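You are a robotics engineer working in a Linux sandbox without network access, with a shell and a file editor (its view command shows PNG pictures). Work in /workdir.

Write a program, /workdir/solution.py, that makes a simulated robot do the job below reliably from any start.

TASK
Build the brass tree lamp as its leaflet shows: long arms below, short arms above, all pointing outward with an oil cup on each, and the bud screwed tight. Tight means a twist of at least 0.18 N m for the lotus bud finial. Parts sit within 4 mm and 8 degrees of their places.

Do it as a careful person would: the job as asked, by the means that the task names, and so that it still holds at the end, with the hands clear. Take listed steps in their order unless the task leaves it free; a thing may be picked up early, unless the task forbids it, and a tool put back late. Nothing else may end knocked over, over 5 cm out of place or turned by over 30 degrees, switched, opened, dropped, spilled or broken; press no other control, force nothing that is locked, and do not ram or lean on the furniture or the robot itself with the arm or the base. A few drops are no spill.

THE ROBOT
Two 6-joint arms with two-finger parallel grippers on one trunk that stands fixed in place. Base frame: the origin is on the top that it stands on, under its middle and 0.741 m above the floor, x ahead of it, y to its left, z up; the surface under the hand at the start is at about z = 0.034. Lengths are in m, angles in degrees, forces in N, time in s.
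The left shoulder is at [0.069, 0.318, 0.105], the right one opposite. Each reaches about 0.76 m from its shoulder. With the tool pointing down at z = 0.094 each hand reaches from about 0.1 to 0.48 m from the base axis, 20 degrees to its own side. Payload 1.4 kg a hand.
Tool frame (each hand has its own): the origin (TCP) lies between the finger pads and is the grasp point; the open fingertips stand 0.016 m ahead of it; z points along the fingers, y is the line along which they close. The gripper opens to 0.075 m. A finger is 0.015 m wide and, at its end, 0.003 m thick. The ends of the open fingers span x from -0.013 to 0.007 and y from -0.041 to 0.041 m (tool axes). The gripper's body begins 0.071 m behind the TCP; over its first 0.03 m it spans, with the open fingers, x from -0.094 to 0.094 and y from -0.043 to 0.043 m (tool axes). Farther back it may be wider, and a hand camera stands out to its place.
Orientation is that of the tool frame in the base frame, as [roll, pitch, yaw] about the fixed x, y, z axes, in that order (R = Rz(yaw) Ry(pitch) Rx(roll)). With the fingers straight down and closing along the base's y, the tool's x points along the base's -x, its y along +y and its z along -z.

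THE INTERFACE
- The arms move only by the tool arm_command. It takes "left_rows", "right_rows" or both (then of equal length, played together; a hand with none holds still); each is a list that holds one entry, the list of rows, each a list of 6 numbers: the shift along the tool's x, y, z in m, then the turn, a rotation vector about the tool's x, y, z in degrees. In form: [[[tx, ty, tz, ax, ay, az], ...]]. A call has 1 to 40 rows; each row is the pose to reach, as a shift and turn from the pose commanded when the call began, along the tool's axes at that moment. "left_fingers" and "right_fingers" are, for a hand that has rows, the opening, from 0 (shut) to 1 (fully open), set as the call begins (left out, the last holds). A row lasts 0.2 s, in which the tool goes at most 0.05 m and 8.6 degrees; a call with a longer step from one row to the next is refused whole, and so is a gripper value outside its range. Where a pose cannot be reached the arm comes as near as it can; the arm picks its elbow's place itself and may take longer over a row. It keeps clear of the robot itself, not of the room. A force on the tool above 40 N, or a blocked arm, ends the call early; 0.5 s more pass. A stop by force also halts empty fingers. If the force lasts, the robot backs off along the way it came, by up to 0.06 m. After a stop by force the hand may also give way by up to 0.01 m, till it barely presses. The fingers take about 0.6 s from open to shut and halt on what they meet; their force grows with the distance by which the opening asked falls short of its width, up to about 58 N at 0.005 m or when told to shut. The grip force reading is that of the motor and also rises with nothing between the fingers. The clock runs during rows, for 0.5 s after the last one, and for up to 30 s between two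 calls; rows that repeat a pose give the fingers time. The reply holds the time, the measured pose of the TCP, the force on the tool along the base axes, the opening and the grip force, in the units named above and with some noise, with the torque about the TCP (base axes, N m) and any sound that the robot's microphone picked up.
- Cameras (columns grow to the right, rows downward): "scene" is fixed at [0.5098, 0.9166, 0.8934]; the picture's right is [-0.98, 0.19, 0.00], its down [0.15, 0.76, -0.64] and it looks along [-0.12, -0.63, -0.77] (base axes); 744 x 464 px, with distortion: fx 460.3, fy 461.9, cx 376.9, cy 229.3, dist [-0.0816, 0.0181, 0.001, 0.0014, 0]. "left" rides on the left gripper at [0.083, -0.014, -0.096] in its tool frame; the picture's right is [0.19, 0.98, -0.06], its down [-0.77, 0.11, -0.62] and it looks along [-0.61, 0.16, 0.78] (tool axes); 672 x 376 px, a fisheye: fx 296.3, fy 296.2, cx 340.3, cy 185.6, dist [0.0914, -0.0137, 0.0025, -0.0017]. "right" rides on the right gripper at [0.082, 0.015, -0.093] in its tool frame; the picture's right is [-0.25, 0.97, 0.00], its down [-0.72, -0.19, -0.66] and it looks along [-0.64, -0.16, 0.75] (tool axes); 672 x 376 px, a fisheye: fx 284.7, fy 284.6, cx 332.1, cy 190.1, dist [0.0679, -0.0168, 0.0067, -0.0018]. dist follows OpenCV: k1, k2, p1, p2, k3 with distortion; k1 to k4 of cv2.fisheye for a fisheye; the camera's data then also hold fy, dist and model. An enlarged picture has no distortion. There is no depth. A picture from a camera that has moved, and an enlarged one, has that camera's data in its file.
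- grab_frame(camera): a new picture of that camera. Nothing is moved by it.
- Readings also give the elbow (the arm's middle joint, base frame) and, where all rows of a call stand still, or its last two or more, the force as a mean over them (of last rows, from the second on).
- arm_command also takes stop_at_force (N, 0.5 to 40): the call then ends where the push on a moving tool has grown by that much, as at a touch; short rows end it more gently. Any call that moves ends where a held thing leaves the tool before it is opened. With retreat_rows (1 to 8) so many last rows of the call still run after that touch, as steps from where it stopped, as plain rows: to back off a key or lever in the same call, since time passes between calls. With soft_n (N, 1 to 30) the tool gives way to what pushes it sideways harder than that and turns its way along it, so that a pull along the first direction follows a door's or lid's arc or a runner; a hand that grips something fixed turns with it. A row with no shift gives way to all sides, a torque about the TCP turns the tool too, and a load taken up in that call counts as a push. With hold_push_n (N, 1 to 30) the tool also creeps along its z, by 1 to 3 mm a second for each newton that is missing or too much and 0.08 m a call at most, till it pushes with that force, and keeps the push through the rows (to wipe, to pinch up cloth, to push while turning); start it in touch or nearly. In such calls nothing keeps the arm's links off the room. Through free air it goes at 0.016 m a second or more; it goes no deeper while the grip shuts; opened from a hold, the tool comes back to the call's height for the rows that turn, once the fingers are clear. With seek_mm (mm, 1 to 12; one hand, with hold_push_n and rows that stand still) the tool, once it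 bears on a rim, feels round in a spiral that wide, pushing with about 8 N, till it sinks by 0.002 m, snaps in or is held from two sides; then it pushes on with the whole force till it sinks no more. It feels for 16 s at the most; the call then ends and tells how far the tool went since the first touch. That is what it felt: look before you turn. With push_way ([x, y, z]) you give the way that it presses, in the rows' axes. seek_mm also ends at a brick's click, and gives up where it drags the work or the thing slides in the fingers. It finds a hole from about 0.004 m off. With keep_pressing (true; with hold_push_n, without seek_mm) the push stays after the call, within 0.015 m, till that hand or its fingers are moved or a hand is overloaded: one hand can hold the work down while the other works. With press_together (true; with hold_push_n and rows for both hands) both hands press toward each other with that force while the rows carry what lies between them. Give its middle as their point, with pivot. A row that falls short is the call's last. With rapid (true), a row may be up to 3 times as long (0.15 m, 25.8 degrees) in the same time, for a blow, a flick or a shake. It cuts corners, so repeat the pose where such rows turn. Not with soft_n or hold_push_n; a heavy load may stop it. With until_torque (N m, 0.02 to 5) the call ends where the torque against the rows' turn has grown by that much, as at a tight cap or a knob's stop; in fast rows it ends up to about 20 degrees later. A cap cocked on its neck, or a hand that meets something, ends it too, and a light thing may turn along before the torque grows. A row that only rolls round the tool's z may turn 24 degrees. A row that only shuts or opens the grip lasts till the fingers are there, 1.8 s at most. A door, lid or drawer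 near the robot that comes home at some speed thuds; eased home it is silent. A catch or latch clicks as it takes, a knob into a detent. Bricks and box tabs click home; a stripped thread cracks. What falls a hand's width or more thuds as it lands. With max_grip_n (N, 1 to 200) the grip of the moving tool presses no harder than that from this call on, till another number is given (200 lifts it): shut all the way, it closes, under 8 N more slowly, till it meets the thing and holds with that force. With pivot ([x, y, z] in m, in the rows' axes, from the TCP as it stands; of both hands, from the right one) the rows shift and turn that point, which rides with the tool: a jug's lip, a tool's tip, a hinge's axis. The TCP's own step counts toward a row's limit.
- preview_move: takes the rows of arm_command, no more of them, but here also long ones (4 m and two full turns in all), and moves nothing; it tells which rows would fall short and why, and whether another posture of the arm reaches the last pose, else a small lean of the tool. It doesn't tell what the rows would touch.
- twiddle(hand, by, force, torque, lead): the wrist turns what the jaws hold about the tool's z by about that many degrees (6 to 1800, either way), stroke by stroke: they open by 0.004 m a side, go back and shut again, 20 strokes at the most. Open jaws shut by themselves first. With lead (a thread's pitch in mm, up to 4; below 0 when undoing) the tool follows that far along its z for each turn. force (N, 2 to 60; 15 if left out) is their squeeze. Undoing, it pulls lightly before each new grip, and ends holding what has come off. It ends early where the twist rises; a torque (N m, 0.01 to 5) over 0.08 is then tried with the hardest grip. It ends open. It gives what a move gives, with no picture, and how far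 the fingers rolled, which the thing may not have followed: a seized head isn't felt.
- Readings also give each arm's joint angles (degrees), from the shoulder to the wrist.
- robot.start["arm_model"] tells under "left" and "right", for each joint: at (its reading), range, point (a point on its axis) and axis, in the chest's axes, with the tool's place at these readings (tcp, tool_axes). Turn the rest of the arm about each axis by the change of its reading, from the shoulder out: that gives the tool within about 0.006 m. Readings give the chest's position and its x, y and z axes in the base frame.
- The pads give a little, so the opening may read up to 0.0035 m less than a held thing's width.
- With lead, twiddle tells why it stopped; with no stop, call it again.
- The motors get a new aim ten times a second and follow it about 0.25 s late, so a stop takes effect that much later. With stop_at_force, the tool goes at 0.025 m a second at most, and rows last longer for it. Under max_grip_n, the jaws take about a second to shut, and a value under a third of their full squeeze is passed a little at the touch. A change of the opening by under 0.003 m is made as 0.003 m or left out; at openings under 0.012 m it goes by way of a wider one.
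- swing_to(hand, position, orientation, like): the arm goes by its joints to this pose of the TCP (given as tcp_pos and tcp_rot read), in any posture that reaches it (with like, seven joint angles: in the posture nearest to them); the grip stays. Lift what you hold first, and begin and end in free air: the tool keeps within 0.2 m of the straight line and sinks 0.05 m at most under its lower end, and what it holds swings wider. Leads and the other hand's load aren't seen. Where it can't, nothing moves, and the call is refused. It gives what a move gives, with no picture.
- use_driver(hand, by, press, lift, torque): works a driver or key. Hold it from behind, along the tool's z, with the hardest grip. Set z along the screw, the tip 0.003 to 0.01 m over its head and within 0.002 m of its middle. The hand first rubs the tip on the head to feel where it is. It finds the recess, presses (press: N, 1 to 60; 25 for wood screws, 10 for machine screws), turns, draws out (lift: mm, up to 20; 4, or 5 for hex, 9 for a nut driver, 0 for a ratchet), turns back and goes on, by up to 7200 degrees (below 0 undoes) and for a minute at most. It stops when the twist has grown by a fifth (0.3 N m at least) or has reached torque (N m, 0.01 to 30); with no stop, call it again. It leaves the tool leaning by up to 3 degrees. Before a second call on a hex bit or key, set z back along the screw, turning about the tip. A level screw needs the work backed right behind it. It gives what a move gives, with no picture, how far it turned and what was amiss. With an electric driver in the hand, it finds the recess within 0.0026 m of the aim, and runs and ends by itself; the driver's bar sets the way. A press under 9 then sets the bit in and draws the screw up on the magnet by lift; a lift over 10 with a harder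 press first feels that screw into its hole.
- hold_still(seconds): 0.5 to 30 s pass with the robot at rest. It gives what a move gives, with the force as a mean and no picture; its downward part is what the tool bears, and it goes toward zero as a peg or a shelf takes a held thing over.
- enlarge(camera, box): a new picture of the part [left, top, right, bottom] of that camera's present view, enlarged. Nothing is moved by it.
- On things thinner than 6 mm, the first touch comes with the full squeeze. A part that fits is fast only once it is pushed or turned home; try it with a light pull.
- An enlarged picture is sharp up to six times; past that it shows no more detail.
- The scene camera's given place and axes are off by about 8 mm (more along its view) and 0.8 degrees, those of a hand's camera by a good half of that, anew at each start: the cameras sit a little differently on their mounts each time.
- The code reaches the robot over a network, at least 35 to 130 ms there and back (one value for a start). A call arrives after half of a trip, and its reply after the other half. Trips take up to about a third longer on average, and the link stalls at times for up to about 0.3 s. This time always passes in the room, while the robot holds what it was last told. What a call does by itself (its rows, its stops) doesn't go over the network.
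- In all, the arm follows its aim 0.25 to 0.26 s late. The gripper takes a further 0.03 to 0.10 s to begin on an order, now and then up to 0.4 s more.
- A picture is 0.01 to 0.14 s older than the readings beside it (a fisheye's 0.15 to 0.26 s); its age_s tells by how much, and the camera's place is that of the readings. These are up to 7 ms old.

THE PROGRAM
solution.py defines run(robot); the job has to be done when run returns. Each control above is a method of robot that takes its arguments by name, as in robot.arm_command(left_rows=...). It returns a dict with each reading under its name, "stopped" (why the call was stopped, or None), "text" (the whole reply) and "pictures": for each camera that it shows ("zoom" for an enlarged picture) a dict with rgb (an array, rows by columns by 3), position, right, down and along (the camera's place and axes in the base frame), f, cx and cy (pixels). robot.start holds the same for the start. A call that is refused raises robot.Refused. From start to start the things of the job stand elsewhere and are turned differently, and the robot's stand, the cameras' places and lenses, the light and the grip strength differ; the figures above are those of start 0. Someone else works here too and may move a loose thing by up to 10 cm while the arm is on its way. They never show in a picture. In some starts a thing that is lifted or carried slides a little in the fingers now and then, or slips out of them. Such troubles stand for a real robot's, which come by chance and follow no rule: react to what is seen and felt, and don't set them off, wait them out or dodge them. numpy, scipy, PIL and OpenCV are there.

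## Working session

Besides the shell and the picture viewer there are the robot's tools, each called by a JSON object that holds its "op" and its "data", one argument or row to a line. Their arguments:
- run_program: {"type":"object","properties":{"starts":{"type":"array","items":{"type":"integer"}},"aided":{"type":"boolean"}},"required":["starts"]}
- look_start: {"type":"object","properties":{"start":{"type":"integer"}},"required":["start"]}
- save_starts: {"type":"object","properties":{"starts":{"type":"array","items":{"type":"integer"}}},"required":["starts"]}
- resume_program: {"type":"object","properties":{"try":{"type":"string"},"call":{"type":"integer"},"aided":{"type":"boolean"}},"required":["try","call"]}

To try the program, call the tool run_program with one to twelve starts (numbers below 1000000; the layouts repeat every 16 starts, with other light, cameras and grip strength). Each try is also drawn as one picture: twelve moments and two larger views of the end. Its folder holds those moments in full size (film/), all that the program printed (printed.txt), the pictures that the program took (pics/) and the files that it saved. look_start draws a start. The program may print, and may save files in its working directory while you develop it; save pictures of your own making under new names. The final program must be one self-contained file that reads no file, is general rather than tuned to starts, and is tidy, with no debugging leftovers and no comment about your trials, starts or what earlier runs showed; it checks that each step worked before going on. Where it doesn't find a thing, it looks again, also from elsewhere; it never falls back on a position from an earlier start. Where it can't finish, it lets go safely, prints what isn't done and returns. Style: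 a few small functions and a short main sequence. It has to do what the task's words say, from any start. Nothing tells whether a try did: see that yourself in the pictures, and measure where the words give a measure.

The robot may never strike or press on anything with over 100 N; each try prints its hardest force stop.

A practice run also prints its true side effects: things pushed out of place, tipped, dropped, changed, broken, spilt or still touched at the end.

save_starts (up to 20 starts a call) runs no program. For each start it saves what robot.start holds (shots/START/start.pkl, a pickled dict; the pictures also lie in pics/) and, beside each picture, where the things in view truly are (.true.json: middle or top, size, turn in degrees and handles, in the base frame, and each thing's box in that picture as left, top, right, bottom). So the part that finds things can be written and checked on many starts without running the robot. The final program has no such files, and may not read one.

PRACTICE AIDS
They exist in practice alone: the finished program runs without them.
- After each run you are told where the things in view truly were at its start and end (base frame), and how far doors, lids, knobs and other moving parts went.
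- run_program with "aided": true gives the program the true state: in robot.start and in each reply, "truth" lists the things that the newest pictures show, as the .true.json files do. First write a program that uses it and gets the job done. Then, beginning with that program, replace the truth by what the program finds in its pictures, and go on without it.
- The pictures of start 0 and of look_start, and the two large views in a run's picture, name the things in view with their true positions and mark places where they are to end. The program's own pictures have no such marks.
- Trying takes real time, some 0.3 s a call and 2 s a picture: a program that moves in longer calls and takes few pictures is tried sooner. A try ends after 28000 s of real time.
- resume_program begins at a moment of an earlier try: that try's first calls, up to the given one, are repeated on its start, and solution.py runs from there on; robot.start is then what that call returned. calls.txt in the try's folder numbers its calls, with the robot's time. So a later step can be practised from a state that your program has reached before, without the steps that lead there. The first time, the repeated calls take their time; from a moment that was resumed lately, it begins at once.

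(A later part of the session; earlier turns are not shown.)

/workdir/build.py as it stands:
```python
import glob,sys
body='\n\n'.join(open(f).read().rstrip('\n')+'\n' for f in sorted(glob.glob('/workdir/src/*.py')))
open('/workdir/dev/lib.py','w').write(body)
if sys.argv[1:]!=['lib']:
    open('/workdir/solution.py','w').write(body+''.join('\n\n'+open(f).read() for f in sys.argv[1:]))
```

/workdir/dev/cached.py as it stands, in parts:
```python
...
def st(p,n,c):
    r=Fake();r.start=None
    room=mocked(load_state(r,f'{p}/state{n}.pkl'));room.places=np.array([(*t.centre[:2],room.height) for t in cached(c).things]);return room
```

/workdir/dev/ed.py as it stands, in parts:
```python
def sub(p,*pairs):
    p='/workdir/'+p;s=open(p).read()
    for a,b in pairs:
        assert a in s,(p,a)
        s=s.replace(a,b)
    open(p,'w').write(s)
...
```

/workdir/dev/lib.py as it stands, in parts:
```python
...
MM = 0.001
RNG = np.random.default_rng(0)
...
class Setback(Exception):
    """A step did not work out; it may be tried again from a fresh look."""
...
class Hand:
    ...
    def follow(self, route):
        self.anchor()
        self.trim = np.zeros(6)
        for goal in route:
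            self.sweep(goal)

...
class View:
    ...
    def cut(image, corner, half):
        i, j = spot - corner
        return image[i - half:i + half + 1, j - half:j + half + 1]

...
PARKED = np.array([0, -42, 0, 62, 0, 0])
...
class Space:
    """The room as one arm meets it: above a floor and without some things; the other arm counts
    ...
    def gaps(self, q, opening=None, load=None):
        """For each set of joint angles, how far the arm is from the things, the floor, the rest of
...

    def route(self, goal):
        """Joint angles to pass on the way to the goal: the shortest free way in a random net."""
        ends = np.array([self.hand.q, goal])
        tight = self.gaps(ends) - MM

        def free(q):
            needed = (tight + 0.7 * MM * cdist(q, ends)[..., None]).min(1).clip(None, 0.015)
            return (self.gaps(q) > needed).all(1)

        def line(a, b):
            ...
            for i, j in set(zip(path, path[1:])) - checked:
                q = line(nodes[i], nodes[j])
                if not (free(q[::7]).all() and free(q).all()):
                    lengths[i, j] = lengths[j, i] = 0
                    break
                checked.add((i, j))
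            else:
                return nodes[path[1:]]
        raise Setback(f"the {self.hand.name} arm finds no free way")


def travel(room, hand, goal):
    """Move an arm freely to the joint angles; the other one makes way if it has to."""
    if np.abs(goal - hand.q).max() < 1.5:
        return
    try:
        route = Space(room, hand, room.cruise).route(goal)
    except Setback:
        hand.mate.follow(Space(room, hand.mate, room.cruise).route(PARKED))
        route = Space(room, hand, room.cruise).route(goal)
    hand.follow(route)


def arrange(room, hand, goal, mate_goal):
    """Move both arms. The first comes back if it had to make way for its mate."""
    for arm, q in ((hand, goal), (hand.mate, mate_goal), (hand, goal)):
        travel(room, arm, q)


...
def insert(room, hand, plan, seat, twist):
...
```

```bash
cd /workdir && cat dev/cached.py dev/prelude.py dev/trace.py dev/story.sh; ls runs | tail -12; cat src/88_screw.py
```

```text
from mock import *
exec(open('/workdir/dev/prelude.py').read())
def cached(f):
    r=Fake();r.start=None
    return mocked(restore(r,f))
def state(run,n):
    r=Fake();r.start=None
    room=mocked(load_state(r,f'/workdir/runs/{run}/state{n}.pkl'))
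    room.places=np.array([(*t.centre[:2],room.height) for t in cached(run.split('start')[1]).things]) if os.path.exists(f"/workdir/cache/{run.split('start')[1]}.pkl") else None
    return room
def st(p,n,c):
    r=Fake();r.start=None
    room=mocked(load_state(r,f'{p}/state{n}.pkl'));room.places=np.array([(*t.centre[:2],room.height) for t in cached(c).things]);return room
import time,pickle,os,sys
np.set_printoptions(precision=2,suppress=True,linewidth=200)
def restore(robot,f=None):
    c=pickle.load(open(f"/workdir/cache/{f or os.getcwd().split('start')[-1]}.pkl",'rb'))
    if robot.start is None: robot.start=c['start']
    room=Room(robot);room.height,room.ahead,room.edge,room.size=c['height'],c['ahead'],c['edge'],c['size'];room.cruise=OVER_PARTS
    room.shapes={k:s.sized(room.size) for k,s in make_shapes().items()}
    room.things=[Thing(k,room.shapes[k],T) for k,T in c['things']]
    for h,(e,g,t) in zip(room.hands,c['hands']): h.set_errors(e);h.grey,h.table_hue=g,t
    return room
def rise(room):
    for hand in room.hands:
        hand.anchor();hand.sweep(hand.q + [0, -12, -10, 0, 0, 0]);hand.sweep([hand.q[0], *PARKED[1:]])
    for hand in room.hands: travel(room,hand,PARKED)
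def save_state(room,name):
    ix={t:i for i,t in enumerate(room.things)}
    pickle.dump(([(t.kind,t.pose,t.seat and (ix[t.seat[0]],t.seat[1]),t.lost) for t in room.things],[(ix.get(h.load),h.grip,h.opening,h.bracket,h.lens,h.errors,h.grey,h.table_hue) for h in room.hands],(room.height,room.ahead,room.edge,room.size),{k:v for k,v in room.hands[0].reply.items() if k!='pictures'}),open(name,'wb'))
def load_state(robot,path):
    ts,hs,r,reply=pickle.load(open(path,'rb'))
    robot.start=dict(robot.start or reply,pictures={'left':hs[0][4],'right':hs[1][4]})
    room=Room(robot);room.height,room.ahead,room.edge,room.size=r;room.cruise=OVER_PARTS
    room.shapes={k:s.sized(room.size) for k,s in make_shapes().items()}
    room.things=[Thing(t[0],room.shapes[t[0]],t[1]) for t in ts]
    for t,(_,_,s,l) in zip(room.things,ts): t.seat=s and (room.things[s[0]],s[1]);t.lost=l
    for h,(l,h.grip,h.opening,h.bracket,_,e,h.grey,h.table_hue) in zip(room.hands,hs):
        h.set_errors(e);h.load=None if l is None else room.things[l];h.forget_aim()
        back=(h.bracket@[0,0,-.014,1])[:3]/MM;h.palm=np.vstack([PALM,balls(back,back,21),balls(back,(-15,0,-135),11)])
    return room
LOG=open('log.txt','w');T0=time.time();NPIC=[0];NFIT=[0]
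def log(*a): print('%4.0f'%(time.time()-T0),*a,file=LOG,flush=True)
_vinit=View.__init__
def vinit(self,hand,picture): _vinit(self,hand,picture);self.picture=picture
View.__init__=vinit
_fit=fit
def pack(t): return (t.kind,t.pose,t.shape.size)
def fit(spreads,views,others=(),sizes=0,at_odds=False):
    if sys._getframe(1).f_code.co_name=='fit_guess': return _fit(spreads,views,others,sizes)
    pre=[(pack(t),s) for t,s in spreads.items()]
    _fit(spreads,views,others,sizes,at_odds);NFIT[0]+=1
    vs=[dict(name=v.hand.name,rgb=cv2.imencode('.png',v.rgb)[1],f=v.f,centre=v.centre,pose=v.pose,opening=v.opening,other_arm=v.other_arm,hand=(v.hand.mount,v.hand.palm,v.hand.grey,v.hand.table_hue)) for v in views]
    pickle.dump((pre,[(t.pose,t.quality) for t in spreads],[pack(t) for t in others if t not in spreads],vs),open(f'fit{NFIT[0]}.pkl','wb'))
    log(f'  fit{NFIT[0]}',*[f'{t.kind} q{t.quality:.2f} {np.round((t.pose-p[1])[:3,3]*1e3,1)} {np.round(unscrew(t.pose@inv(p[1]))[3:],1)}' for t,(p,_) in zip(spreads,pre)])
def traced(f):
    def g(*a,**k):
        log(f.__name__,*[getattr(x,'name',None) or getattr(x,'kind','') for x in a if hasattr(x,'name') or hasattr(x,'kind')])
        return f(*a,**k)
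    return g
for _n in 'pick hand_over insert put_down drag screw_down review_lamp inspect look_about shelve first_look'.split():
    if _n in globals(): globals()[_n]=traced(globals()[_n])
_glide=Hand.glide
def glide(self,*goals,**k):
    _glide(self,*goals,**k);c=sys._getframe(1).f_code.co_name
    log('    glide',c,np.round((self.pose-goals[-1])[:3,3]*1e3,1),np.round(unscrew(self.pose@inv(goals[-1]))[3:],1),'z%.1f'%(self.pose[2,3]*1e3),'F',self.read('ft_force'),'T',self.read('torque'))
Hand.glide=glide
_sf=Hand.set_fingers
def sf(self,o,**k): _sf(self,o,**k);log('    fingers',self.name,'%.1f -> %.1f'%(o*1e3,self.opening*1e3),self.read('grip_force'),'F',self.read('ft_force'))
Hand.set_fingers=sf
_cmd=Hand.command
def cmd(self,aims,**k):
    try: _cmd(self,aims,**k)
    finally:
        extra=[l for l in self.reply['text'].split('\n') if l and not l.startswith(('left_','right_','time_s','chest','left joints','right joints'))]
        if extra: log('    TEXT',extra,self.q.round(1).tolist(),self.mate.q.round(1).tolist())
Hand.command=cmd
_setback=Setback.__init__
def sbi(self,*a): _setback(self,*a);log('SETBACK',*a)
Setback.__init__=sbi
_work=work;NW=[0,0]
def work(room):
    NW[0]+=1;NW[1]+=room.failures>0
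    if room.things: save_state(room,f'state{NW[0]}.pkl')
    log('WORK',NW[0],'t',room.hands[0].reply.get('time_s'),'cpu %.0f'%time.process_time(),'MB',__import__('resource').getrusage(0).ru_maxrss//1024)
    if NW[1]>22 or NW[0]>60: room.failures=99;raise Setback('dev limit')
    return _work(room)
#!/bin/bash
# compact story of a traced run
for d in "$@"; do echo "== $d"; grep -v -e '  glide' -e '  fingers' -e '  fit' -e '  TEXT' $( [ -d /workdir/runs/$d ] && echo /workdir/runs/$d || echo $d )/log.txt | awk '{$1="";print}' | sed 's/ WORK \([0-9]*\).*/|\1/; s/long arm/LA/; s/short arm/SA/; s/large cross/LX/; s/small cross/SX/; s/ left/ L/; s/ right/ R/; s/hand_over.*/ho/; s/SETBACK the /!!/; s/SETBACK /!!/; s/insert \(.\).*/ins\1/; s/pick \(.\) /\1:/' | cut -c1-60 | tr '\n' ',' | sed 's/, /,/g;s/,|/ |/g'; echo; done
039_start41
039_start43
040_start38
040_start44
040_start45
040_start50
040_start57
041_start46
041_start47
041_start48
041_start54
041_start58
# ---------------------------------------------------------------- screwing the bud down

SNUG, TIGHT = 0.1, 0.33  # N m


def turning_arc(room, hand, bud):
    """Tool poses, in the foot's frame, that turn the bud through a wide arc with a steep grip."""
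    space, arcs = Space(room, hand, without=[bud], alone=True), []
    for tilt in range(20, 55, 5):
        grips = (turn(Z, np.arange(720, 0, -2)) @ shift(215 * MM * room.size * Z)
                 @ turn(Y, 180 - tilt) @ shift(3 * MM * X))
        runs = ndimage.label(effort(space, room.lamp[0].pose @ grips[:, None], 0.05) < 1.2)[0]
        arcs += [(min(np.sum(runs == k), 45) - tilt / 5, grips[runs == k][:60]) for k in set(runs) - {0}]
    if not arcs:
        raise Setback("no hand can turn the bud")
    return max(arcs, key=first)[1]


def hold_down(room, hand, mate_at):
    """Press on the foot with the shut fingers, so that the lamp does not turn along."""
    space = Space(room, hand, alone=True, mate_at=mate_at)
    poses = pokes(space, apply(room.lamp[0].pose, loft(ROUND, [(60, 23)])[0] * MM * room.size))
    costs = effort(space, way_out(hand, poses), 0) + 2 * poses[:, 2, 2]
    if np.isinf(costs).all():
        raise Setback("no hand can hold the foot")
    hand.set_fingers(0)
    reach(room, hand, poses[costs.argmin()])
    hand.press([hand.goal] * 12, 10)
    hand.forget_aim()


def twist(hand, arc, gently):
    """One stroke. Gives the twist that the bud has borne."""
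    hand.glide(arc[0])
    hand.set_fingers(0)
    if hand.opening < 0.02:
        raise Setback("the fingers missed the bud")
    helix, twists = shift(np.outer(np.linspace(0, -1.5 * MM, len(arc)), Z)) @ arc, [0, 0]
    if gently:
        for pose in helix:
            hand.play([pose])
            twists.append(hand.read("torque")[2])
            if min(twists[-2:]) > TIGHT:
                break
    else:
        hand.play(helix[2::3], until_torque=SNUG)
        twists = [SNUG * bool(hand.reply["stopped"])]
    hand.set_fingers(hand.opening + TAKE)
    hand.anchor()
    hand.play(arc[norm(arc - hand.pose, axis=(1, 2)).argmin()::-3])
    return min(twists[-2:])


def screw_down(room):
    foot, bud = room.lamp[0], next(thing for thing in room.lamp if thing.kind == "bud")
    hand, (cross, place), borne = nearest_hand(room, bud.centre), bud.seat, 0
    grips = turning_arc(room, hand, bud)
    travel(room, hand, PARKED)
    hold_down(room, hand.mate, hand.joints(foot.pose @ grips[::8]))
    try:
        hand.set_fingers(WIDEST)
        travel(room, hand, hand.joints(foot.pose @ grips[0]))
        for count in range(60):
            if count % 6 == 0:
                sight(room, [hand], {bud: level(bud, 2 * MM, 0.1, 0.5 * MM, 0.3)})
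            borne = twist(hand, shift((bud.centre - foot.centre) * [1, 1, 0]) @ foot.pose @ grips, borne >= SNUG)
            place[2, 3] = max(place[2, 3] - len(grips) / 180 * MM, 23 * MM * room.size)
            bud.pose[2, 3] = (cross.pose @ place)[2, 3]
            if borne > TIGHT:
                return borne
        raise Setback("the bud does not come tight")
    finally:
        hand.set_fingers(WIDEST)
        let_go(hand.mate, 0)
```

```bash
cd /workdir/dev && cat mock.py | head -60; ./story.sh 041_start54 041_start58 041_start46
```

```text
from off import *
class Mock:
    Refused=type("Refused",(Exception,),{})
    """kinematic stand-in: reaches every row exactly"""
    def __init__(s,start):
        s.start=start;s.state=dict(start,stopped=None,text='');s.rows=0;s.calls=0
    def T(s,n):
        T=shift(np.array(s.state[n+'_tcp_pos'],float));T[:3,:3]=Rotation.from_euler('xyz',s.state[n+'_tcp_rot'],degrees=True).as_matrix();return T
    def arm_command(s,**k):
        s.calls+=1
        for n in ('left','right'):
            if n+'_rows' in k:
                R=screw(k[n+'_rows'][0]);s.rows+=len(R);assert len(R)<=40
                st=unscrew(inv(np.concatenate([np.eye(4)[None],R[:-1]]))@R);m=3 if k.get('rapid') else 1
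                assert norm(st[:,:3],axis=1).max()<.05*m and norm(st[:,3:],axis=1).max()<8.6*m,st
                T=s.T(n)@R[-1];s.state=dict(s.state,**{n+'_tcp_pos':T[:3,3],n+'_tcp_rot':Rotation.from_matrix(T[:3,:3]).as_euler('xyz',degrees=True)})
                if n+'_fingers' in k: s.state[n+'_opening']=k[n+'_fingers']*.075
        return s.state
    def swing_to(s,**k): return s.state
    def hold_still(s,**k): return s.state
def mocked(room):
    room.robot=Mock(room.robot.start)
    for h in room.hands: h.robot=room.robot
    return room
== 041_start54
|1,first_look,shelve foot,drag foot L |2,review_lamp,look_about,shelve foot,drag foot L |3,review_lamp,look_about,shelve LA,drag LA L |4,look_about,shelve LA,drag LA L |5,look_about,pick LX L,ho,!!LX slipped from the fingers |6,look_about,pick LX R,insR |7,pick LA L,!!LA is not where it should be |8,look_about,pick LA L,insL |9,pick LA L,!!LA has moved |10,pick LA L,ho,insR |11,pick LA L,ho,ho,insL |12,shelve LA,drag LA L |13,look_about,pick LA L,ho,ho,insL |14,pick cup L,insL |15,pick cup R,insR |16,pick cup R,insR |17,pick cup L,insL |18,pick spacer L,!!spacer is not where it should be |19,look_about,pick spacer L,insL |20,pick SX L,insL |21,pick SA L,ho,insR |22,pick SA L,insL |23,pick SA R,ho,insL |24,pick SA L,ho,!!L arm finds no free way,!!L arm finds no free way |25,ho,!!L arm finds no free way,!!L arm finds no free way |26,ho,!!L arm finds no free way,!!L arm finds no free way |27,put_down L,!!L arm finds no free way,!!L arm finds no free way |28,ho,!!L arm finds no free way,!!L arm finds no free way |29,ho,!!L arm finds no free way,!!L arm finds no free way |30,put_down L,!!L arm finds no free way,!!L arm finds no free way |31,ho,!!L arm finds no free way,!!L arm finds no free way |32,ho,!!L arm finds no free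 way,!!L arm finds no free way |33,put_down L,!!L arm finds no free way,!!L arm finds no free way |34,ho,!!L arm finds no free way,!!L arm finds no free way |35,ho,!!L arm finds no free way,!!L arm finds no free way |36,put_down L,!!L arm finds no free way,!!L arm finds no free way,put_down L,!!L arm finds no free way,!!L arm finds no free way,
== 041_start58
|1,first_look,shelve SA,pick SA R,put_down R |2,pick LX R,insR,!!LX is not on its seat |3,insR |4,pick LA L,insL |5,pick LA R,insR |6,pick LA L,ho,insR |7,pick LA L,ho,insR |8,pick cup R,insR |9,pick cup L,insL |10,pick cup R,insR |11,pick cup L,insL,!!L arm finds no free way |12,pick spacer R,insR |13,pick SX R,insR |14,pick SA R,insR |15,pick SA L,ho,insR |16,pick SA R,ho,insL |17,pick SA R,!!SA is not where it should be |18,look_about,pick SA R,!!SA is not where it should be |19,look_about,pick SA R,!!SA is not where it should be |20,look_about,pick SA R,!!SA is not where it should be |21,look_about,pick SA R,!!SA is not where it should be |22,look_about,pick SA R,!!SA is not where it should be |23,look_about,pick SA R,!!SA is not where it should be |24,look_about,pick SA R,!!SA is not where it should be |25,look_about,pick SA R,!!SA is not where it should be |26,look_about,pick SA R,!!SA is not where it should be |27,look_about,pick SA R,!!SA is not where it should be |28,look_about,pick SA R,!!SA is not where it should be |29,look_about,pick SA R,!!SA is not where it should be,
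== 041_start46
|1,first_look,shelve SA,pick SA L,put_down L |2,pick LX L,ho,ho,insL |3,pick LA L,insL |4,pick LA L,ho,insR |5,pick LA L,ho,ho,insL |6,pick LA L,ho,ho,insL |7,pick cup R,insR |8,pick cup R,insR |9,pick cup L,insL |10,pick cup L,insL |11,pick spacer L,ho,ho,!!L arm finds no free way,insL |12,pick SX L,insL |13,pick SA L,insL,!!L arm finds no free way |14,pick SA R,ho,insL |15,pick SA L,ho,insR |16,pick SA L,ho,insR |17,pick cup L,insL |18,pick cup L,insL |19,pick cup L,insL |20,pick cup L,!!L arm was stopped: out of reach |21,pick cup L,!!L arm was stopped: out of reach,!!L arm was stopped: out of reach |22,pick cup L,!!L arm was stopped: out of reach,!!L arm was stopped: out of reach |23,pick cup L,!!L arm was stopped: out of reach,!!L arm was stopped: out of reach |24,shelve cup,drag cup L |25,look_about,pick cup L,!!L arm was stopped: out of reach |26,pick cup L,!!L arm was stopped: out of reach,!!L arm was stopped: out of reach |27,pick cup L,!!L arm was stopped: out of reach,!!L arm was stopped: out of reach |28,pick cup L,!!L arm was stopped: out of reach |29,shelve cup,drag cup R |30,look_about,pick cup L,insL |31,pick bud R,ho,insL |32,screw_down |33,review_lamp,look_about,inspect cup,!!LA is not where it should be,
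```

```bash
cd /workdir && python3 build.py lib >/dev/null; cd dev && cat > t_route.py <<'E'
from cached import *
room=st('/workdir/runs/041_start54',25,6)
h=room.hands[0]
sp=Space(room,h,room.cruise)
print(h.q, sp.gaps(h.q[None])*1e3)
for s in (1,2,4,8,25):
    q=RNG.normal(h.q,s,(300,6))
    g=sp.gaps(q)
    tight=sp.gaps(h.q[None])-MM
    need=(tight+0.7*MM*norm(q-h.q,axis=1)[:,None]).clip(None,0.015)
    print(s,(g>need).all(1).mean(),(g>need).mean(0))
t=time.time()
try: print(sp.route(PARKED))
except Setback as e: print(e)
print(time.time()-t)
E
OMP_NUM_THREADS=1 timeout 300 python3 t_route.py
```

```text
[  3.26 -34.63  52.42  69.75 -17.32 -79.6 ] [[ 11.49  -2.91 154.94 436.6   26.43  44.87  29.96]]
1 0.03 [0.37 0.44 1.   1.   1.   1.   1.  ]
2 0.01 [0.31 0.41 1.   1.   0.87 1.   1.  ]
4 0.02666666666666667 [0.4  0.4  1.   1.   0.7  0.98 1.  ]
8 0.09666666666666666 [0.51 0.38 1.   1.   0.59 0.85 0.98]
25 0.19 [0.54 0.31 0.67 0.69 0.42 0.49 0.5 ]
the left arm finds no free way
1.9493703842163086
```

```bash
cd /workdir && python3 - <<'E'
import sys; sys.path.insert(0,'/workdir/dev')
from ed import *
sub('src/60_room.py',
('''    def route(self, goal):
        """Joint angles to pass on the way to the goal: the shortest free way in a random net."""''',
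'''    def route(self, goal, margin):
        """Joint angles to pass on the way to the goal: the shortest free way in a random net, if any."""'''),
('''(tight + 0.7 * MM * cdist(q, ends)[..., None]).min(1).clip(None, 0.015)''','''(tight + margin / 21 * cdist(q, ends)[..., None]).min(1).clip(None, margin)'''),
('''        raise Setback(f"the {self.hand.name} arm finds no free way")

''','''        return []

'''))
cut('src/60_room.py','def travel(room, hand, goal):','def arrange(','''def travel(room, hand, goal, making_way=False):
    """Move an arm freely to the joint angles. If need be the other makes way, and a narrow way will do."""
    if np.abs(goal - hand.q).max() < 1.5:
        return None
    for margin in (15, 15, 8, 4, 4):
        if len(route := Space(room, hand, room.cruise).route(goal, margin * MM)):
            return hand.follow(route)
        if not making_way:
            travel(room, hand.mate, PARKED, making_way=True)
    raise Setback(f"the {hand.name} arm finds no free way")


''')
E
sed -n 95,150p src/60_room.py; grep -n "\.route(" src/*.py dev/*.py | grep -v lib.py; python3 build.py lib >/dev/null; cd dev && cat > t_route.py <<'E'
from cached import *
room=st('/workdir/runs/041_start54',25,6)
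h=room.hands[0]
sp=Space(room,h,room.cruise)
for m in (15,8,4):
    out=[]
    for k in range(6):
        t=time.time();r=sp.route(PARKED,m*MM)
        if len(r):
            q=np.vstack([np.linspace(a,b,60) for a,b in zip([h.q,*r],r)]);g=sp.gaps(q).min(0)*1e3
            out.append((len(r),round(time.time()-t,1),g[[0,1,4]].round(0).tolist()))
        else: out.append((0,round(time.time()-t,1)))
    print(m,out)
E
OMP_NUM_THREADS=1 timeout 500 python3 t_route.py
```

```text
        """Joint angles to pass on the way to the goal: the shortest free way in a random net, if any."""
        ends = np.array([self.hand.q, goal])
        tight = self.gaps(ends) - MM

        def free(q):
            needed = (tight + margin / 21 * cdist(q, ends)[..., None]).min(1).clip(None, margin)
            return (self.gaps(q) > needed).all(1)

        def line(a, b):
            return np.linspace(a, b, int(np.abs(a - b).max() / 1.5) + 3)[1:-1]

        if free(line(*ends)).all():
            return [goal]
        raised = [ends * [1, k, k, k, k, 1] + (1 - k) * PARKED for k in (0.7, 0.35, 0)]
        nodes = np.vstack([ends, *raised])
        nodes = np.vstack([*raised] + [RNG.normal(q, s, (25, 6)) for q in nodes for s in (8, 25)])
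        nodes = np.vstack([ends, nodes[free(nodes)]])
        lengths, checked = cdist(*[nodes * [1, 1, 1, 0.7, 0.5, 0.3]] * 2) + 20, set()
        for _ in range(1500):
            before, path = dijkstra(lengths, indices=1, return_predecessors=True)[1], [0]
            while before[path[-1]] >= 0:
                path.append(before[path[-1]])
            if len(path) == 1:
                break
            for i, j in set(zip(path, path[1:])) - checked:
                q = line(nodes[i], nodes[j])
                if not (free(q[::7]).all() and free(q).all()):
                    lengths[i, j] = lengths[j, i] = 0
                    break
                checked.add((i, j))
            else:
                return nodes[path[1:]]
        return []


def travel(room, hand, goal, making_way=False):
    """Move an arm freely to the joint angles. If need be the other makes way, and a narrow way will do."""
    if np.abs(goal - hand.q).max() < 1.5:
        return None
    for margin in (15, 15, 8, 4, 4):
        if len(route := Space(room, hand, room.cruise).route(goal, margin * MM)):
            return hand.follow(route)
        if not making_way:
            travel(room, hand.mate, PARKED, making_way=True)
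    raise Setback(f"the {hand.name} arm finds no free way")


def arrange(room, hand, goal, mate_goal):
    """Move both arms. The first comes back if it had to make way for its mate."""
    for arm, q in ((hand, goal), (hand.mate, mate_goal), (hand, goal)):
        travel(room, arm, q)
src/60_room.py:135:        if len(route := Space(room, hand, room.cruise).route(goal, margin * MM)):
dev/t_route.py:13:try: print(sp.route(PARKED))
15 [(0, 2.0), (0, 2.0), (0, 1.9), (0, 2.3), (0, 2.4), (0, 2.3)]
8 [(3, 3.6, [11.0, -3.0, 26.0]), (2, 1.4, [9.0, -3.0, 26.0]), (2, 1.3, [9.0, -3.0, 25.0]), (2, 2.0, [10.0, -3.0, 18.0]), (2, 1.5, [11.0, -3.0, 26.0]), (3, 2.2, [9.0, -3.0, 26.0])]
4 [(2, 2.3, [6.0, -3.0, 26.0]), (2, 1.6, [8.0, -3.0, 26.0]), (2, 1.1, [5.0, -3.0, 26.0]), (2, 0.8, [5.0, -3.0, 20.0]), (2, 2.2, [7.0, -3.0, 10.0]), (2, 1.7, [4.0, -3.0, 26.0])]
```

```bash
cd /workdir && cat src/55_fit.py; grep -n "def behind" -A14 src/*.py; grep -A14 "WORK 17 " runs/041_start58/log.txt | cut -c1-150
```

```text
# ---------------------------------------------------------------- fitting shapes to pictures

class Thing:
    """A thing in the room. Once fitted, a part has a seat: its carrier, and its pose on that."""

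    def __init__(self, kind, shape, pose, seat=None):
        self.kind, self.shape, self.pose, self.seat = kind, shape, pose, seat
        self.quality, self.lost, self.handy = 0.0, False, False

    @property
    def skin(self):
        return apply(self.pose, self.shape.skin)

    @property
    def cloud(self):
        return apply(self.pose, self.shape.cloud)

    @property
    def centre(self):
        return apply(self.pose, self.shape.bounds[None, :3])[0]

    def hides(self, points, eye):
        local = apply(inv(self.pose), np.vstack([eye, points]))
        near = behind(self.shape.bounds[None], local[1:], local[0])
        if near.any():
            near[near] = self.shape.hides(local[1:][near], local[0])
        return near

    def outline(self, view, others):
        """What the view should show of the thing's edges: points, directions, silhouette flags."""
        eye = apply(inv(self.pose), view.eye[None])[0]
        step = max(0.6 * MM, 3 * norm(eye) / view.f, self.shape.bounds[3] / 60)
        points, ways, rim = self.shape.outline(eye, step)
        keep = view.shows(apply(self.pose, points), dict.fromkeys([self, *others]))
        return points[keep], ways[keep], rim[keep]


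def behind(spheres, points, eye):
    """Whether any of the spheres meets the line from each point to the eye."""
    rays, centres = points - eye, spheres[:, :3] - eye
    length = norm(rays, axis=1)
    along = centres @ rays.T / length
    stop = np.clip(along, 0, length)
    return ((centres**2).sum(1)[:, None] - 2 * stop * along + stop**2 < spheres[:, 3:]**2).any(0)


def on_screen(view, pose, points, ways):
    """Pixels of edge points, and the unit normals of the edges there."""
    pixels = view.project(apply(pose, points))
    along = view.project(apply(pose, points + 0.1 * MM * ways)) - pixels
    return pixels, unit(along[:, ::-1] * [1, -1])


def search(thing, views, spread, others, sizes):
    """Try poses and sizes round the thing's own, ever closer round the best, against the edges
    and the brass."""
    start, shape, best = thing.pose, thing.shape, np.zeros((1, len(spread) + 1))
    reach = max(norm(apply(screw(spread), shape.balls[:, :3]) - shape.balls[:, :3], axis=2).max(),
                sizes * np.abs(shape.balls).max())
    for share in (1, 0.5, 0.25, 0.12, 0.06):
        tries = np.vstack([best, RNG.choice(best, 700) + share * RNG.normal(size=(700, len(spread) + 1))])
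        poses, score, count = start @ screw(tries[:, 1:] @ spread), 0, 1
        poses[:, :3, :3] *= (1 + sizes * tries[:, :1, None]) * shape.size / thing.shape.size
        for view in views:
            outline = thing.outline(view, others)
            points, ways, rim = (a[::len(a) // 90 + 1] for a in outline)
            normals = on_screen(view, thing.pose, points, ways)[1]
            slack = max(2, (0.6 * share * reach + 0.3 * MM) * view.f / norm(view.eye - start[:3, 3]))
            edge, brass = view.distances(view.project(apply(poses, points)), normals)
            score += ((1 - edge / slack).clip(0)**2 + rim * (1 - np.abs(brass) / slack).clip(0)
                      - (brass / slack).clip(0, 1)).sum(1)
            count += len(points)
        best = tries[np.argsort(0.004 * (tries**2).sum(1) - score / count)[:12]]
        thing.pose, thing.shape = start @ screw(best[0, 1:] @ spread), shape.sized(1 + sizes * best[0, 0])


def reconcile(thing, views, others):
    """Shift the thing, and the cameras after the first, till each view shows it where it is."""
    seen = []
    for view in views:
        start = thing.pose
        search(thing, [view], 2 * MM * np.eye(3, 6), others, 0)
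        seen.append(thing.pose)
        thing.pose = start
    thing.pose = seen[0]
    for view, pose in zip(views, seen):
        view.pose = seen[0] @ inv(pose) @ view.pose


def edge_equations(thing, view, points, ways, slack):
    """Weighted misses of outline points from the edges, their slopes by the thing's pose, by the
    camera's pose and by the thing's size, and which of the points are met."""
    relative = inv(view.pose) @ thing.pose
    pixels, normals = on_screen(view, thing.pose, points, ways)
    miss, found = view.nearest_edges(pixels, normals)
    p = apply(relative, points)
    push = np.c_[normals, -(normals * p[:, :2]).sum(1) / p[:, 2]] * view.f / p[:, 2:]
    own = push @ relative[:3, :3]
    slopes = np.c_[own, np.radians(np.cross(points, own)), -push, -np.radians(np.cross(p, push)), (points * own).sum(1)]
    blur = np.hypot(0.6, 0.12 * MM * view.f / p[:, 2])
    slack = blur + slack * view.f / p[:, 2]
    weight = found / (1 + (miss / slack)**2) / np.maximum(2.5 * blur, slack / 2)
    return slopes * weight[:, None], miss * weight, found & (np.abs(miss) < 2 * blur)


def fit(spreads, views, others=(), sizes=0, at_odds=False):
    """Move things till their outlines lie on the edges in the views. `spreads` gives each thing
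    the moves, as rows of screws, by which it may well be off. The cameras after the first may be
    off a little, too, or even be `at_odds`, and the things' size by the share `sizes`."""
    things, others = list(spreads), [*others, *spreads]
    starts = [item.pose for item in things + views]
    for thing in things[::-1]:
        search(thing, views, spreads[thing], others, sizes)
        if at_odds and thing is things[-1]:
            reconcile(thing, views, others)
    camera = np.diag([2 * MM] * 3 + [0.3] * 3)
    basis = block_diag(*spreads.values(), 0 * camera, *[camera] * len(views[1:]), [[sizes]])
    moves = unscrew(inv(starts) @ [item.pose for item in things + views])
    state, growth = np.linalg.lstsq(basis.T, np.append(moves, 0))[0], 1
    for round_, slack in enumerate(4 * MM * np.linspace(1, 0.15, 16)**3):
        if round_ % 4 == 0:
            outlines = [[thing.outline(view, others) for view in views] for thing in things]
        A, b = np.eye(len(state)), -state
        for i, thing in enumerate(things):
            met = []
            for j, (view, (points, ways, _)) in enumerate(zip(views, outlines[i]), len(things)):
                slopes, miss, good = edge_equations(thing, view, points * growth, ways, slack)
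                J = slopes @ basis[:, np.r_[6 * i:6 * i + 6, 6 * j:6 * j + 6, -1]].T
                A, b, met = A + J.T @ J, b + J.T @ miss, [*met, *good]
            thing.quality = np.sum(met) / (len(met) + 10)
        state = state + np.linalg.solve(A, b)
        growth = 1 + state @ basis[:, -1]
        for item, pose in zip(things + views, starts @ screw((state @ basis)[:-1].reshape(-1, 6))):
            item.pose = pose
    for view, start in zip(views, starts[len(things):]):
        view.pose = start
    for thing in things:
        thing.shape = thing.shape.sized(growth)
src/55_fit.py:38:def behind(spheres, points, eye):
src/55_fit.py-39-    """Whether any of the spheres meets the line from each point to the eye."""
src/55_fit.py-40-    rays, centres = points - eye, spheres[:, :3] - eye
src/55_fit.py-41-    length = norm(rays, axis=1)
src/55_fit.py-42-    along = centres @ rays.T / length
src/55_fit.py-43-    stop = np.clip(along, 0, length)
src/55_fit.py-44-    return ((centres**2).sum(1)[:, None] - 2 * stop * along + stop**2 < spheres[:, 3:]**2).any(0)
src/55_fit.py-45-
src/55_fit.py-46-
src/55_fit.py-47-def on_screen(view, pose, points, ways):
src/55_fit.py-48-    """Pixels of edge points, and the unit normals of the edges there."""
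src/55_fit.py-49-    pixels = view.project(apply(pose, points))
src/55_fit.py-50-    along = view.project(apply(pose, points + 0.1 * MM * ways)) - pixels
src/55_fit.py-51-    return pixels, unit(along[:, ::-1] * [1, -1])
src/55_fit.py-52-
2141 WORK 17 t 1414.6 cpu 305 MB 592
2143 pick short arm right
2148     fingers right 24.0 -> 24.3 0.0 F [ 1.3 -1.   0.5]
2153   fit127 short arm q0.82 [-1.2  2.1 -1.1] [ 0.8 -0.3  0.2]
2155     glide settle [-0.2  1.3  1.1] [-0.1 -0.   0.1] z27.5 F [-1.6 -0.5 -0.7] T [-0.02 -0.02 -0.03]
2157     glide settle [-0.3 -0.5  0.2] [ 0.  -0.1 -0. ] z26.6 F [-1.6 -0.2 -0.2] T [0.03 0.01 0.01]
2158     glide pick [ 0.5 -0.6  1.2] [ 0.  -0.3 -0. ] z9.6 F [-3.3  0.4  0. ] T [ 0.02 -0.05 -0.03]
2159   fit128 short arm q0.00 [0. 0. 0.] [ 0.  0. -0.]
2159   fit129 short arm q0.00 [0. 0. 0.] [ 0.  0. -0.]
2159   fit130 short arm q0.00 [0. 0. 0.] [ 0.  0. -0.]
2159   fit131 short arm q0.00 [0. 0. 0.] [ 0.  0. -0.]
2160   fit132 short arm q0.00 [0. 0. 0.] [ 0.  0. -0.]
2160   fit133 short arm q0.00 [0. 0. 0.] [ 0.  0. -0.]
2160 SETBACK the short arm is not where it should be
2160     fingers right 24.0 -> 24.3 0.0 F [-2.8  0.3 -0.2]
```

```bash
cd /workdir && sed -n '/WORK 20 /,/WORK 30 /p' runs/041_start46/log.txt | grep -e TEXT -e WORK -e SETBACK -e pick | cut -c1-330 | head -60
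```

```text
2767 WORK 20 t 1867.3 cpu 393 MB 565
2771 pick cup left
2783 SETBACK the left arm was stopped: out of reach
2783     TEXT ["left hand out of reach, approached as far as the arm can: row 4 (row 4: the arm would meet the robot's body; short by 0.004 m and 0.0 degrees)"] [-58.3, -38.9, 58.3, 65.5, -39.9, 81.3] [1.3, -42.1, 0.2, 61.6, -1.3, 0.8]
2786 WORK 21 t 1887.2 cpu 398 MB 565
2790 pick cup left
2808 SETBACK the left arm was stopped: out of reach
2808     TEXT ["left hand out of reach, approached as far as the arm can: row 6 (row 6: the arm would meet the robot's body; short by 0.009 m and 0.0 degrees)"] [-132.4, -28.6, 55.0, 68.7, 39.5, -98.2] [1.3, -42.1, 0.2, 61.6, -1.3, 0.8]
2811 SETBACK the left arm was stopped: out of reach
2811     TEXT ['left hand out of reach, approached as far as the arm can: row 10 (row 10: joint 4 at its end (1 is at the shoulder); short by 0.004 m and 1.0 degrees)'] [-138.5, -27.6, 39.3, 88.4, 39.1, -106.1] [1.3, -42.1, 0.2, 61.6, -1.3, 0.8]
2811 WORK 22 t 1909.4 cpu 406 MB 565
2815 pick cup left
2830 SETBACK the left arm was stopped: out of reach
2830     TEXT ["left hand out of reach, approached as far as the arm can: row 4 (row 4: the arm would meet the robot's body; short by 0.005 m and 0.0 degrees)"] [-58.9, -28.6, 53.8, 70.5, -39.8, 99.4] [1.3, -42.0, 0.2, 61.6, -1.3, 0.8]
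2832 SETBACK the left arm was stopped: out of reach
2832     TEXT ['left hand out of reach, approached as far as the arm can: row 8 (row 8: joint 4 at its end (1 is at the shoulder); short by 0.012 m and 0.0 degrees)'] [-53.2, -27.1, 40.3, 87.2, -38.9, 106.8] [1.3, -42.0, 0.2, 61.6, -1.3, 0.8]
2832 WORK 23 t 1929.4 cpu 413 MB 565
2836 pick cup left
2843 SETBACK the left arm was stopped: out of reach
2843     TEXT ["left hand out of reach, approached as far as the arm can: row 5 (row 5: the arm would meet the robot's body; short by 0.01 m and 0.0 degrees)"] [-59.1, -27.6, 54.1, 69.5, -40.0, 99.5] [1.3, -42.0, 0.2, 61.6, -1.3, 0.8]
2845 SETBACK the left arm was stopped: out of reach
2845     TEXT ['left hand out of reach, approached as far as the arm can: row 9 (row 9: joint 4 at its end (1 is at the shoulder); short by 0.009 m and 0.0 degrees)'] [-52.6, -26.7, 40.6, 87.5, -39.1, 107.9] [1.3, -42.0, 0.2, 61.6, -1.3, 0.8]
2845 WORK 24 t 1941.0 cpu 417 MB 565
2913 WORK 25 t 1996.9 cpu 447 MB 566
2956 pick cup left
2966 SETBACK the left arm was stopped: out of reach
2966     TEXT ["left hand out of reach, approached as far as the arm can: row 5 (row 5: the arm would meet the robot's body; short by 0.006 m and 0.0 degrees)"] [-133.1, -38.3, 57.9, 66.0, 40.0, -83.8] [1.3, -42.0, 0.2, 61.6, -1.3, 0.8]
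2969 WORK 26 t 2044.8 cpu 456 MB 566
2973 pick cup left
2989 SETBACK the left arm was stopped: out of reach
2989     TEXT ["left hand out of reach, approached as far as the arm can: row 4 (row 4: the arm would meet the robot's body; short by 0.004 m and 0.0 degrees)"] [-58.2, -30.9, 54.8, 69.7, -40.2, 95.8] [1.3, -42.0, 0.2, 61.6, -1.3, 0.8]
2991 SETBACK the left arm was stopped: out of reach
2991     TEXT ['left hand out of reach, approached as far as the arm can: row 8 (row 8: joint 4 at its end (1 is at the shoulder); short by 0.011 m and 0.0 degrees)'] [-52.2, -29.5, 40.9, 87.5, -39.5, 104.2] [1.3, -42.0, 0.2, 61.6, -1.3, 0.8]
2991 WORK 27 t 2065.1 cpu 463 MB 566
2995 pick cup left
3014 SETBACK the left arm was stopped: out of reach
3014     TEXT ["left hand out of reach, approached as far as the arm can: row 5 (row 5: the arm would meet the robot's body; short by 0.004 m and 0.0 degrees)"] [-132.7, -27.3, 53.5, 71.6, 38.9, -102.9] [1.3, -42.0, 0.2, 61.6, -1.3, 0.8]
3016 SETBACK the left arm was stopped: out of reach
3016     TEXT ['left hand out of reach, approached as far as the arm can: row 8 (row 8: joint 4 at its end (1 is at the shoulder); short by 0.005 m and 0.0 degrees)'] [-139.3, -25.4, 40.3, 88.3, 38.3, -110.7] [1.3, -42.0, 0.2, 61.6, -1.3, 0.8]
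3016 WORK 28 t 2088.4 cpu 471 MB 566
3020 pick cup left
3030 SETBACK the left arm was stopped: out of reach
3030     TEXT ["left hand out of reach, approached as far as the arm can: row 3 (row 3: the arm would meet the robot's body; short by 0.007 m and 0.0 degrees)"] [-101.2, -32.7, 58.2, 52.0, 15.8, -51.5] [1.3, -42.1, 0.2, 61.6, -1.3, 0.8]
3033 WORK 29 t 2106.7 cpu 476 MB 566
3101 WORK 30 t 2162.5 cpu 504 MB 566
```

```bash
cd /workdir/dev && cat t_body.py; grep -h "would meet" ../runs/*/log.txt | cut -c1-20,60-260 | wc -l;  grep -l "would meet" ../runs/*/log.txt; OMP_NUM_THREADS=1 timeout 200 python3 t_body.py | tail -40
```

```text
from cached import *
room=state('040_start50',21);H={h.name:h for h in room.hands};R=[];n=sum(map(len,LIMBS.values()))
for d in glob.glob('/workdir/runs/0[34]*_start*'):
    last=None
    for f in sorted(glob.glob(d+'/fit*.pkl'),key=os.path.getmtime):
        for v in pickle.load(open(f,'rb'))[3][:2]:
            h=H[v['name']];q=h.joints(v['pose']@inv(v['hand'][0]));b=h.body(q,v['opening'])
            for name,O,B in(('pole',POLE,b),('mate col',h.mate.base[:2],b),('mate plate',h.mate.base[2:],b),('own col',h.base[:2],b[:-n]),('own plate',h.base[2:],b[:-n])):
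                D=cdist(B[:,:3],O[:,:3])-B[:,3:]-O[:,3];i,j=np.unravel_index(D.argmin(),D.shape)
                R.append((name,int(D.min()*1e3),int(i),int(j),d[-2:]))
for name in 'pole','mate col','mate plate','own col','own plate':
    print(name,[r[1:] for r in sorted(set(r for r in R if r[0]==name))[:9]])
45
../runs/022_start18/log.txt
../runs/029_start20/log.txt
../runs/030_start16/log.txt
../runs/030_start18/log.txt
../runs/030_start21/log.txt
../runs/039_start35/log.txt
../runs/039_start41/log.txt
../runs/039_start43/log.txt
../runs/040_start50/log.txt
../runs/041_start46/log.txt
pole [(7, 118, 1, '17'), (10, 113, 1, '16'), (12, 60, 1, '20'), (14, 123, 1, '16'), (14, 123, 1, '20'), (15, 68, 0, '40'), (15, 130, 1, '43'), (16, 59, 1, '41'), (16, 143, 1, '37')]
mate col [(6, 63, 1, '21'), (7, 63, 1, '21'), (7, 143, 1, '16'), (13, 63, 1, '47'), (13, 63, 1, '54'), (16, 63, 1, '41'), (16, 63, 1, '45'), (16, 142, 1, '16'), (18, 128, 1, '48')]
mate plate [(9, 0, 20, '17'), (13, 68, 20, '21'), (15, 68, 0, '44'), (16, 0, 20, '37'), (18, 64, 10, '57'), (19, 0, 21, '45'), (19, 0, 29, '18'), (20, 0, 21, '54'), (24, 0, 20, '21')]
own col [(-2, 143, 1, '16'), (4, 143, 1, '37'), (4, 143, 1, '50'), (4, 143, 1, '58'), (6, 45, 0, '18'), (8, 21, 0, '46'), (8, 143, 1, '17'), (10, 21, 1, '18'), (12, 5, 0, '50')]
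own plate [(8, 0, 20, '50'), (16, 0, 22, '18'), (16, 69, 29, '57'), (21, 20, 29, '46'), (21, 143, 20, '37'), (21, 143, 29, '18'), (22, 0, 22, '50'), (23, 143, 29, '50'), (26, 0, 29, '21')]
```

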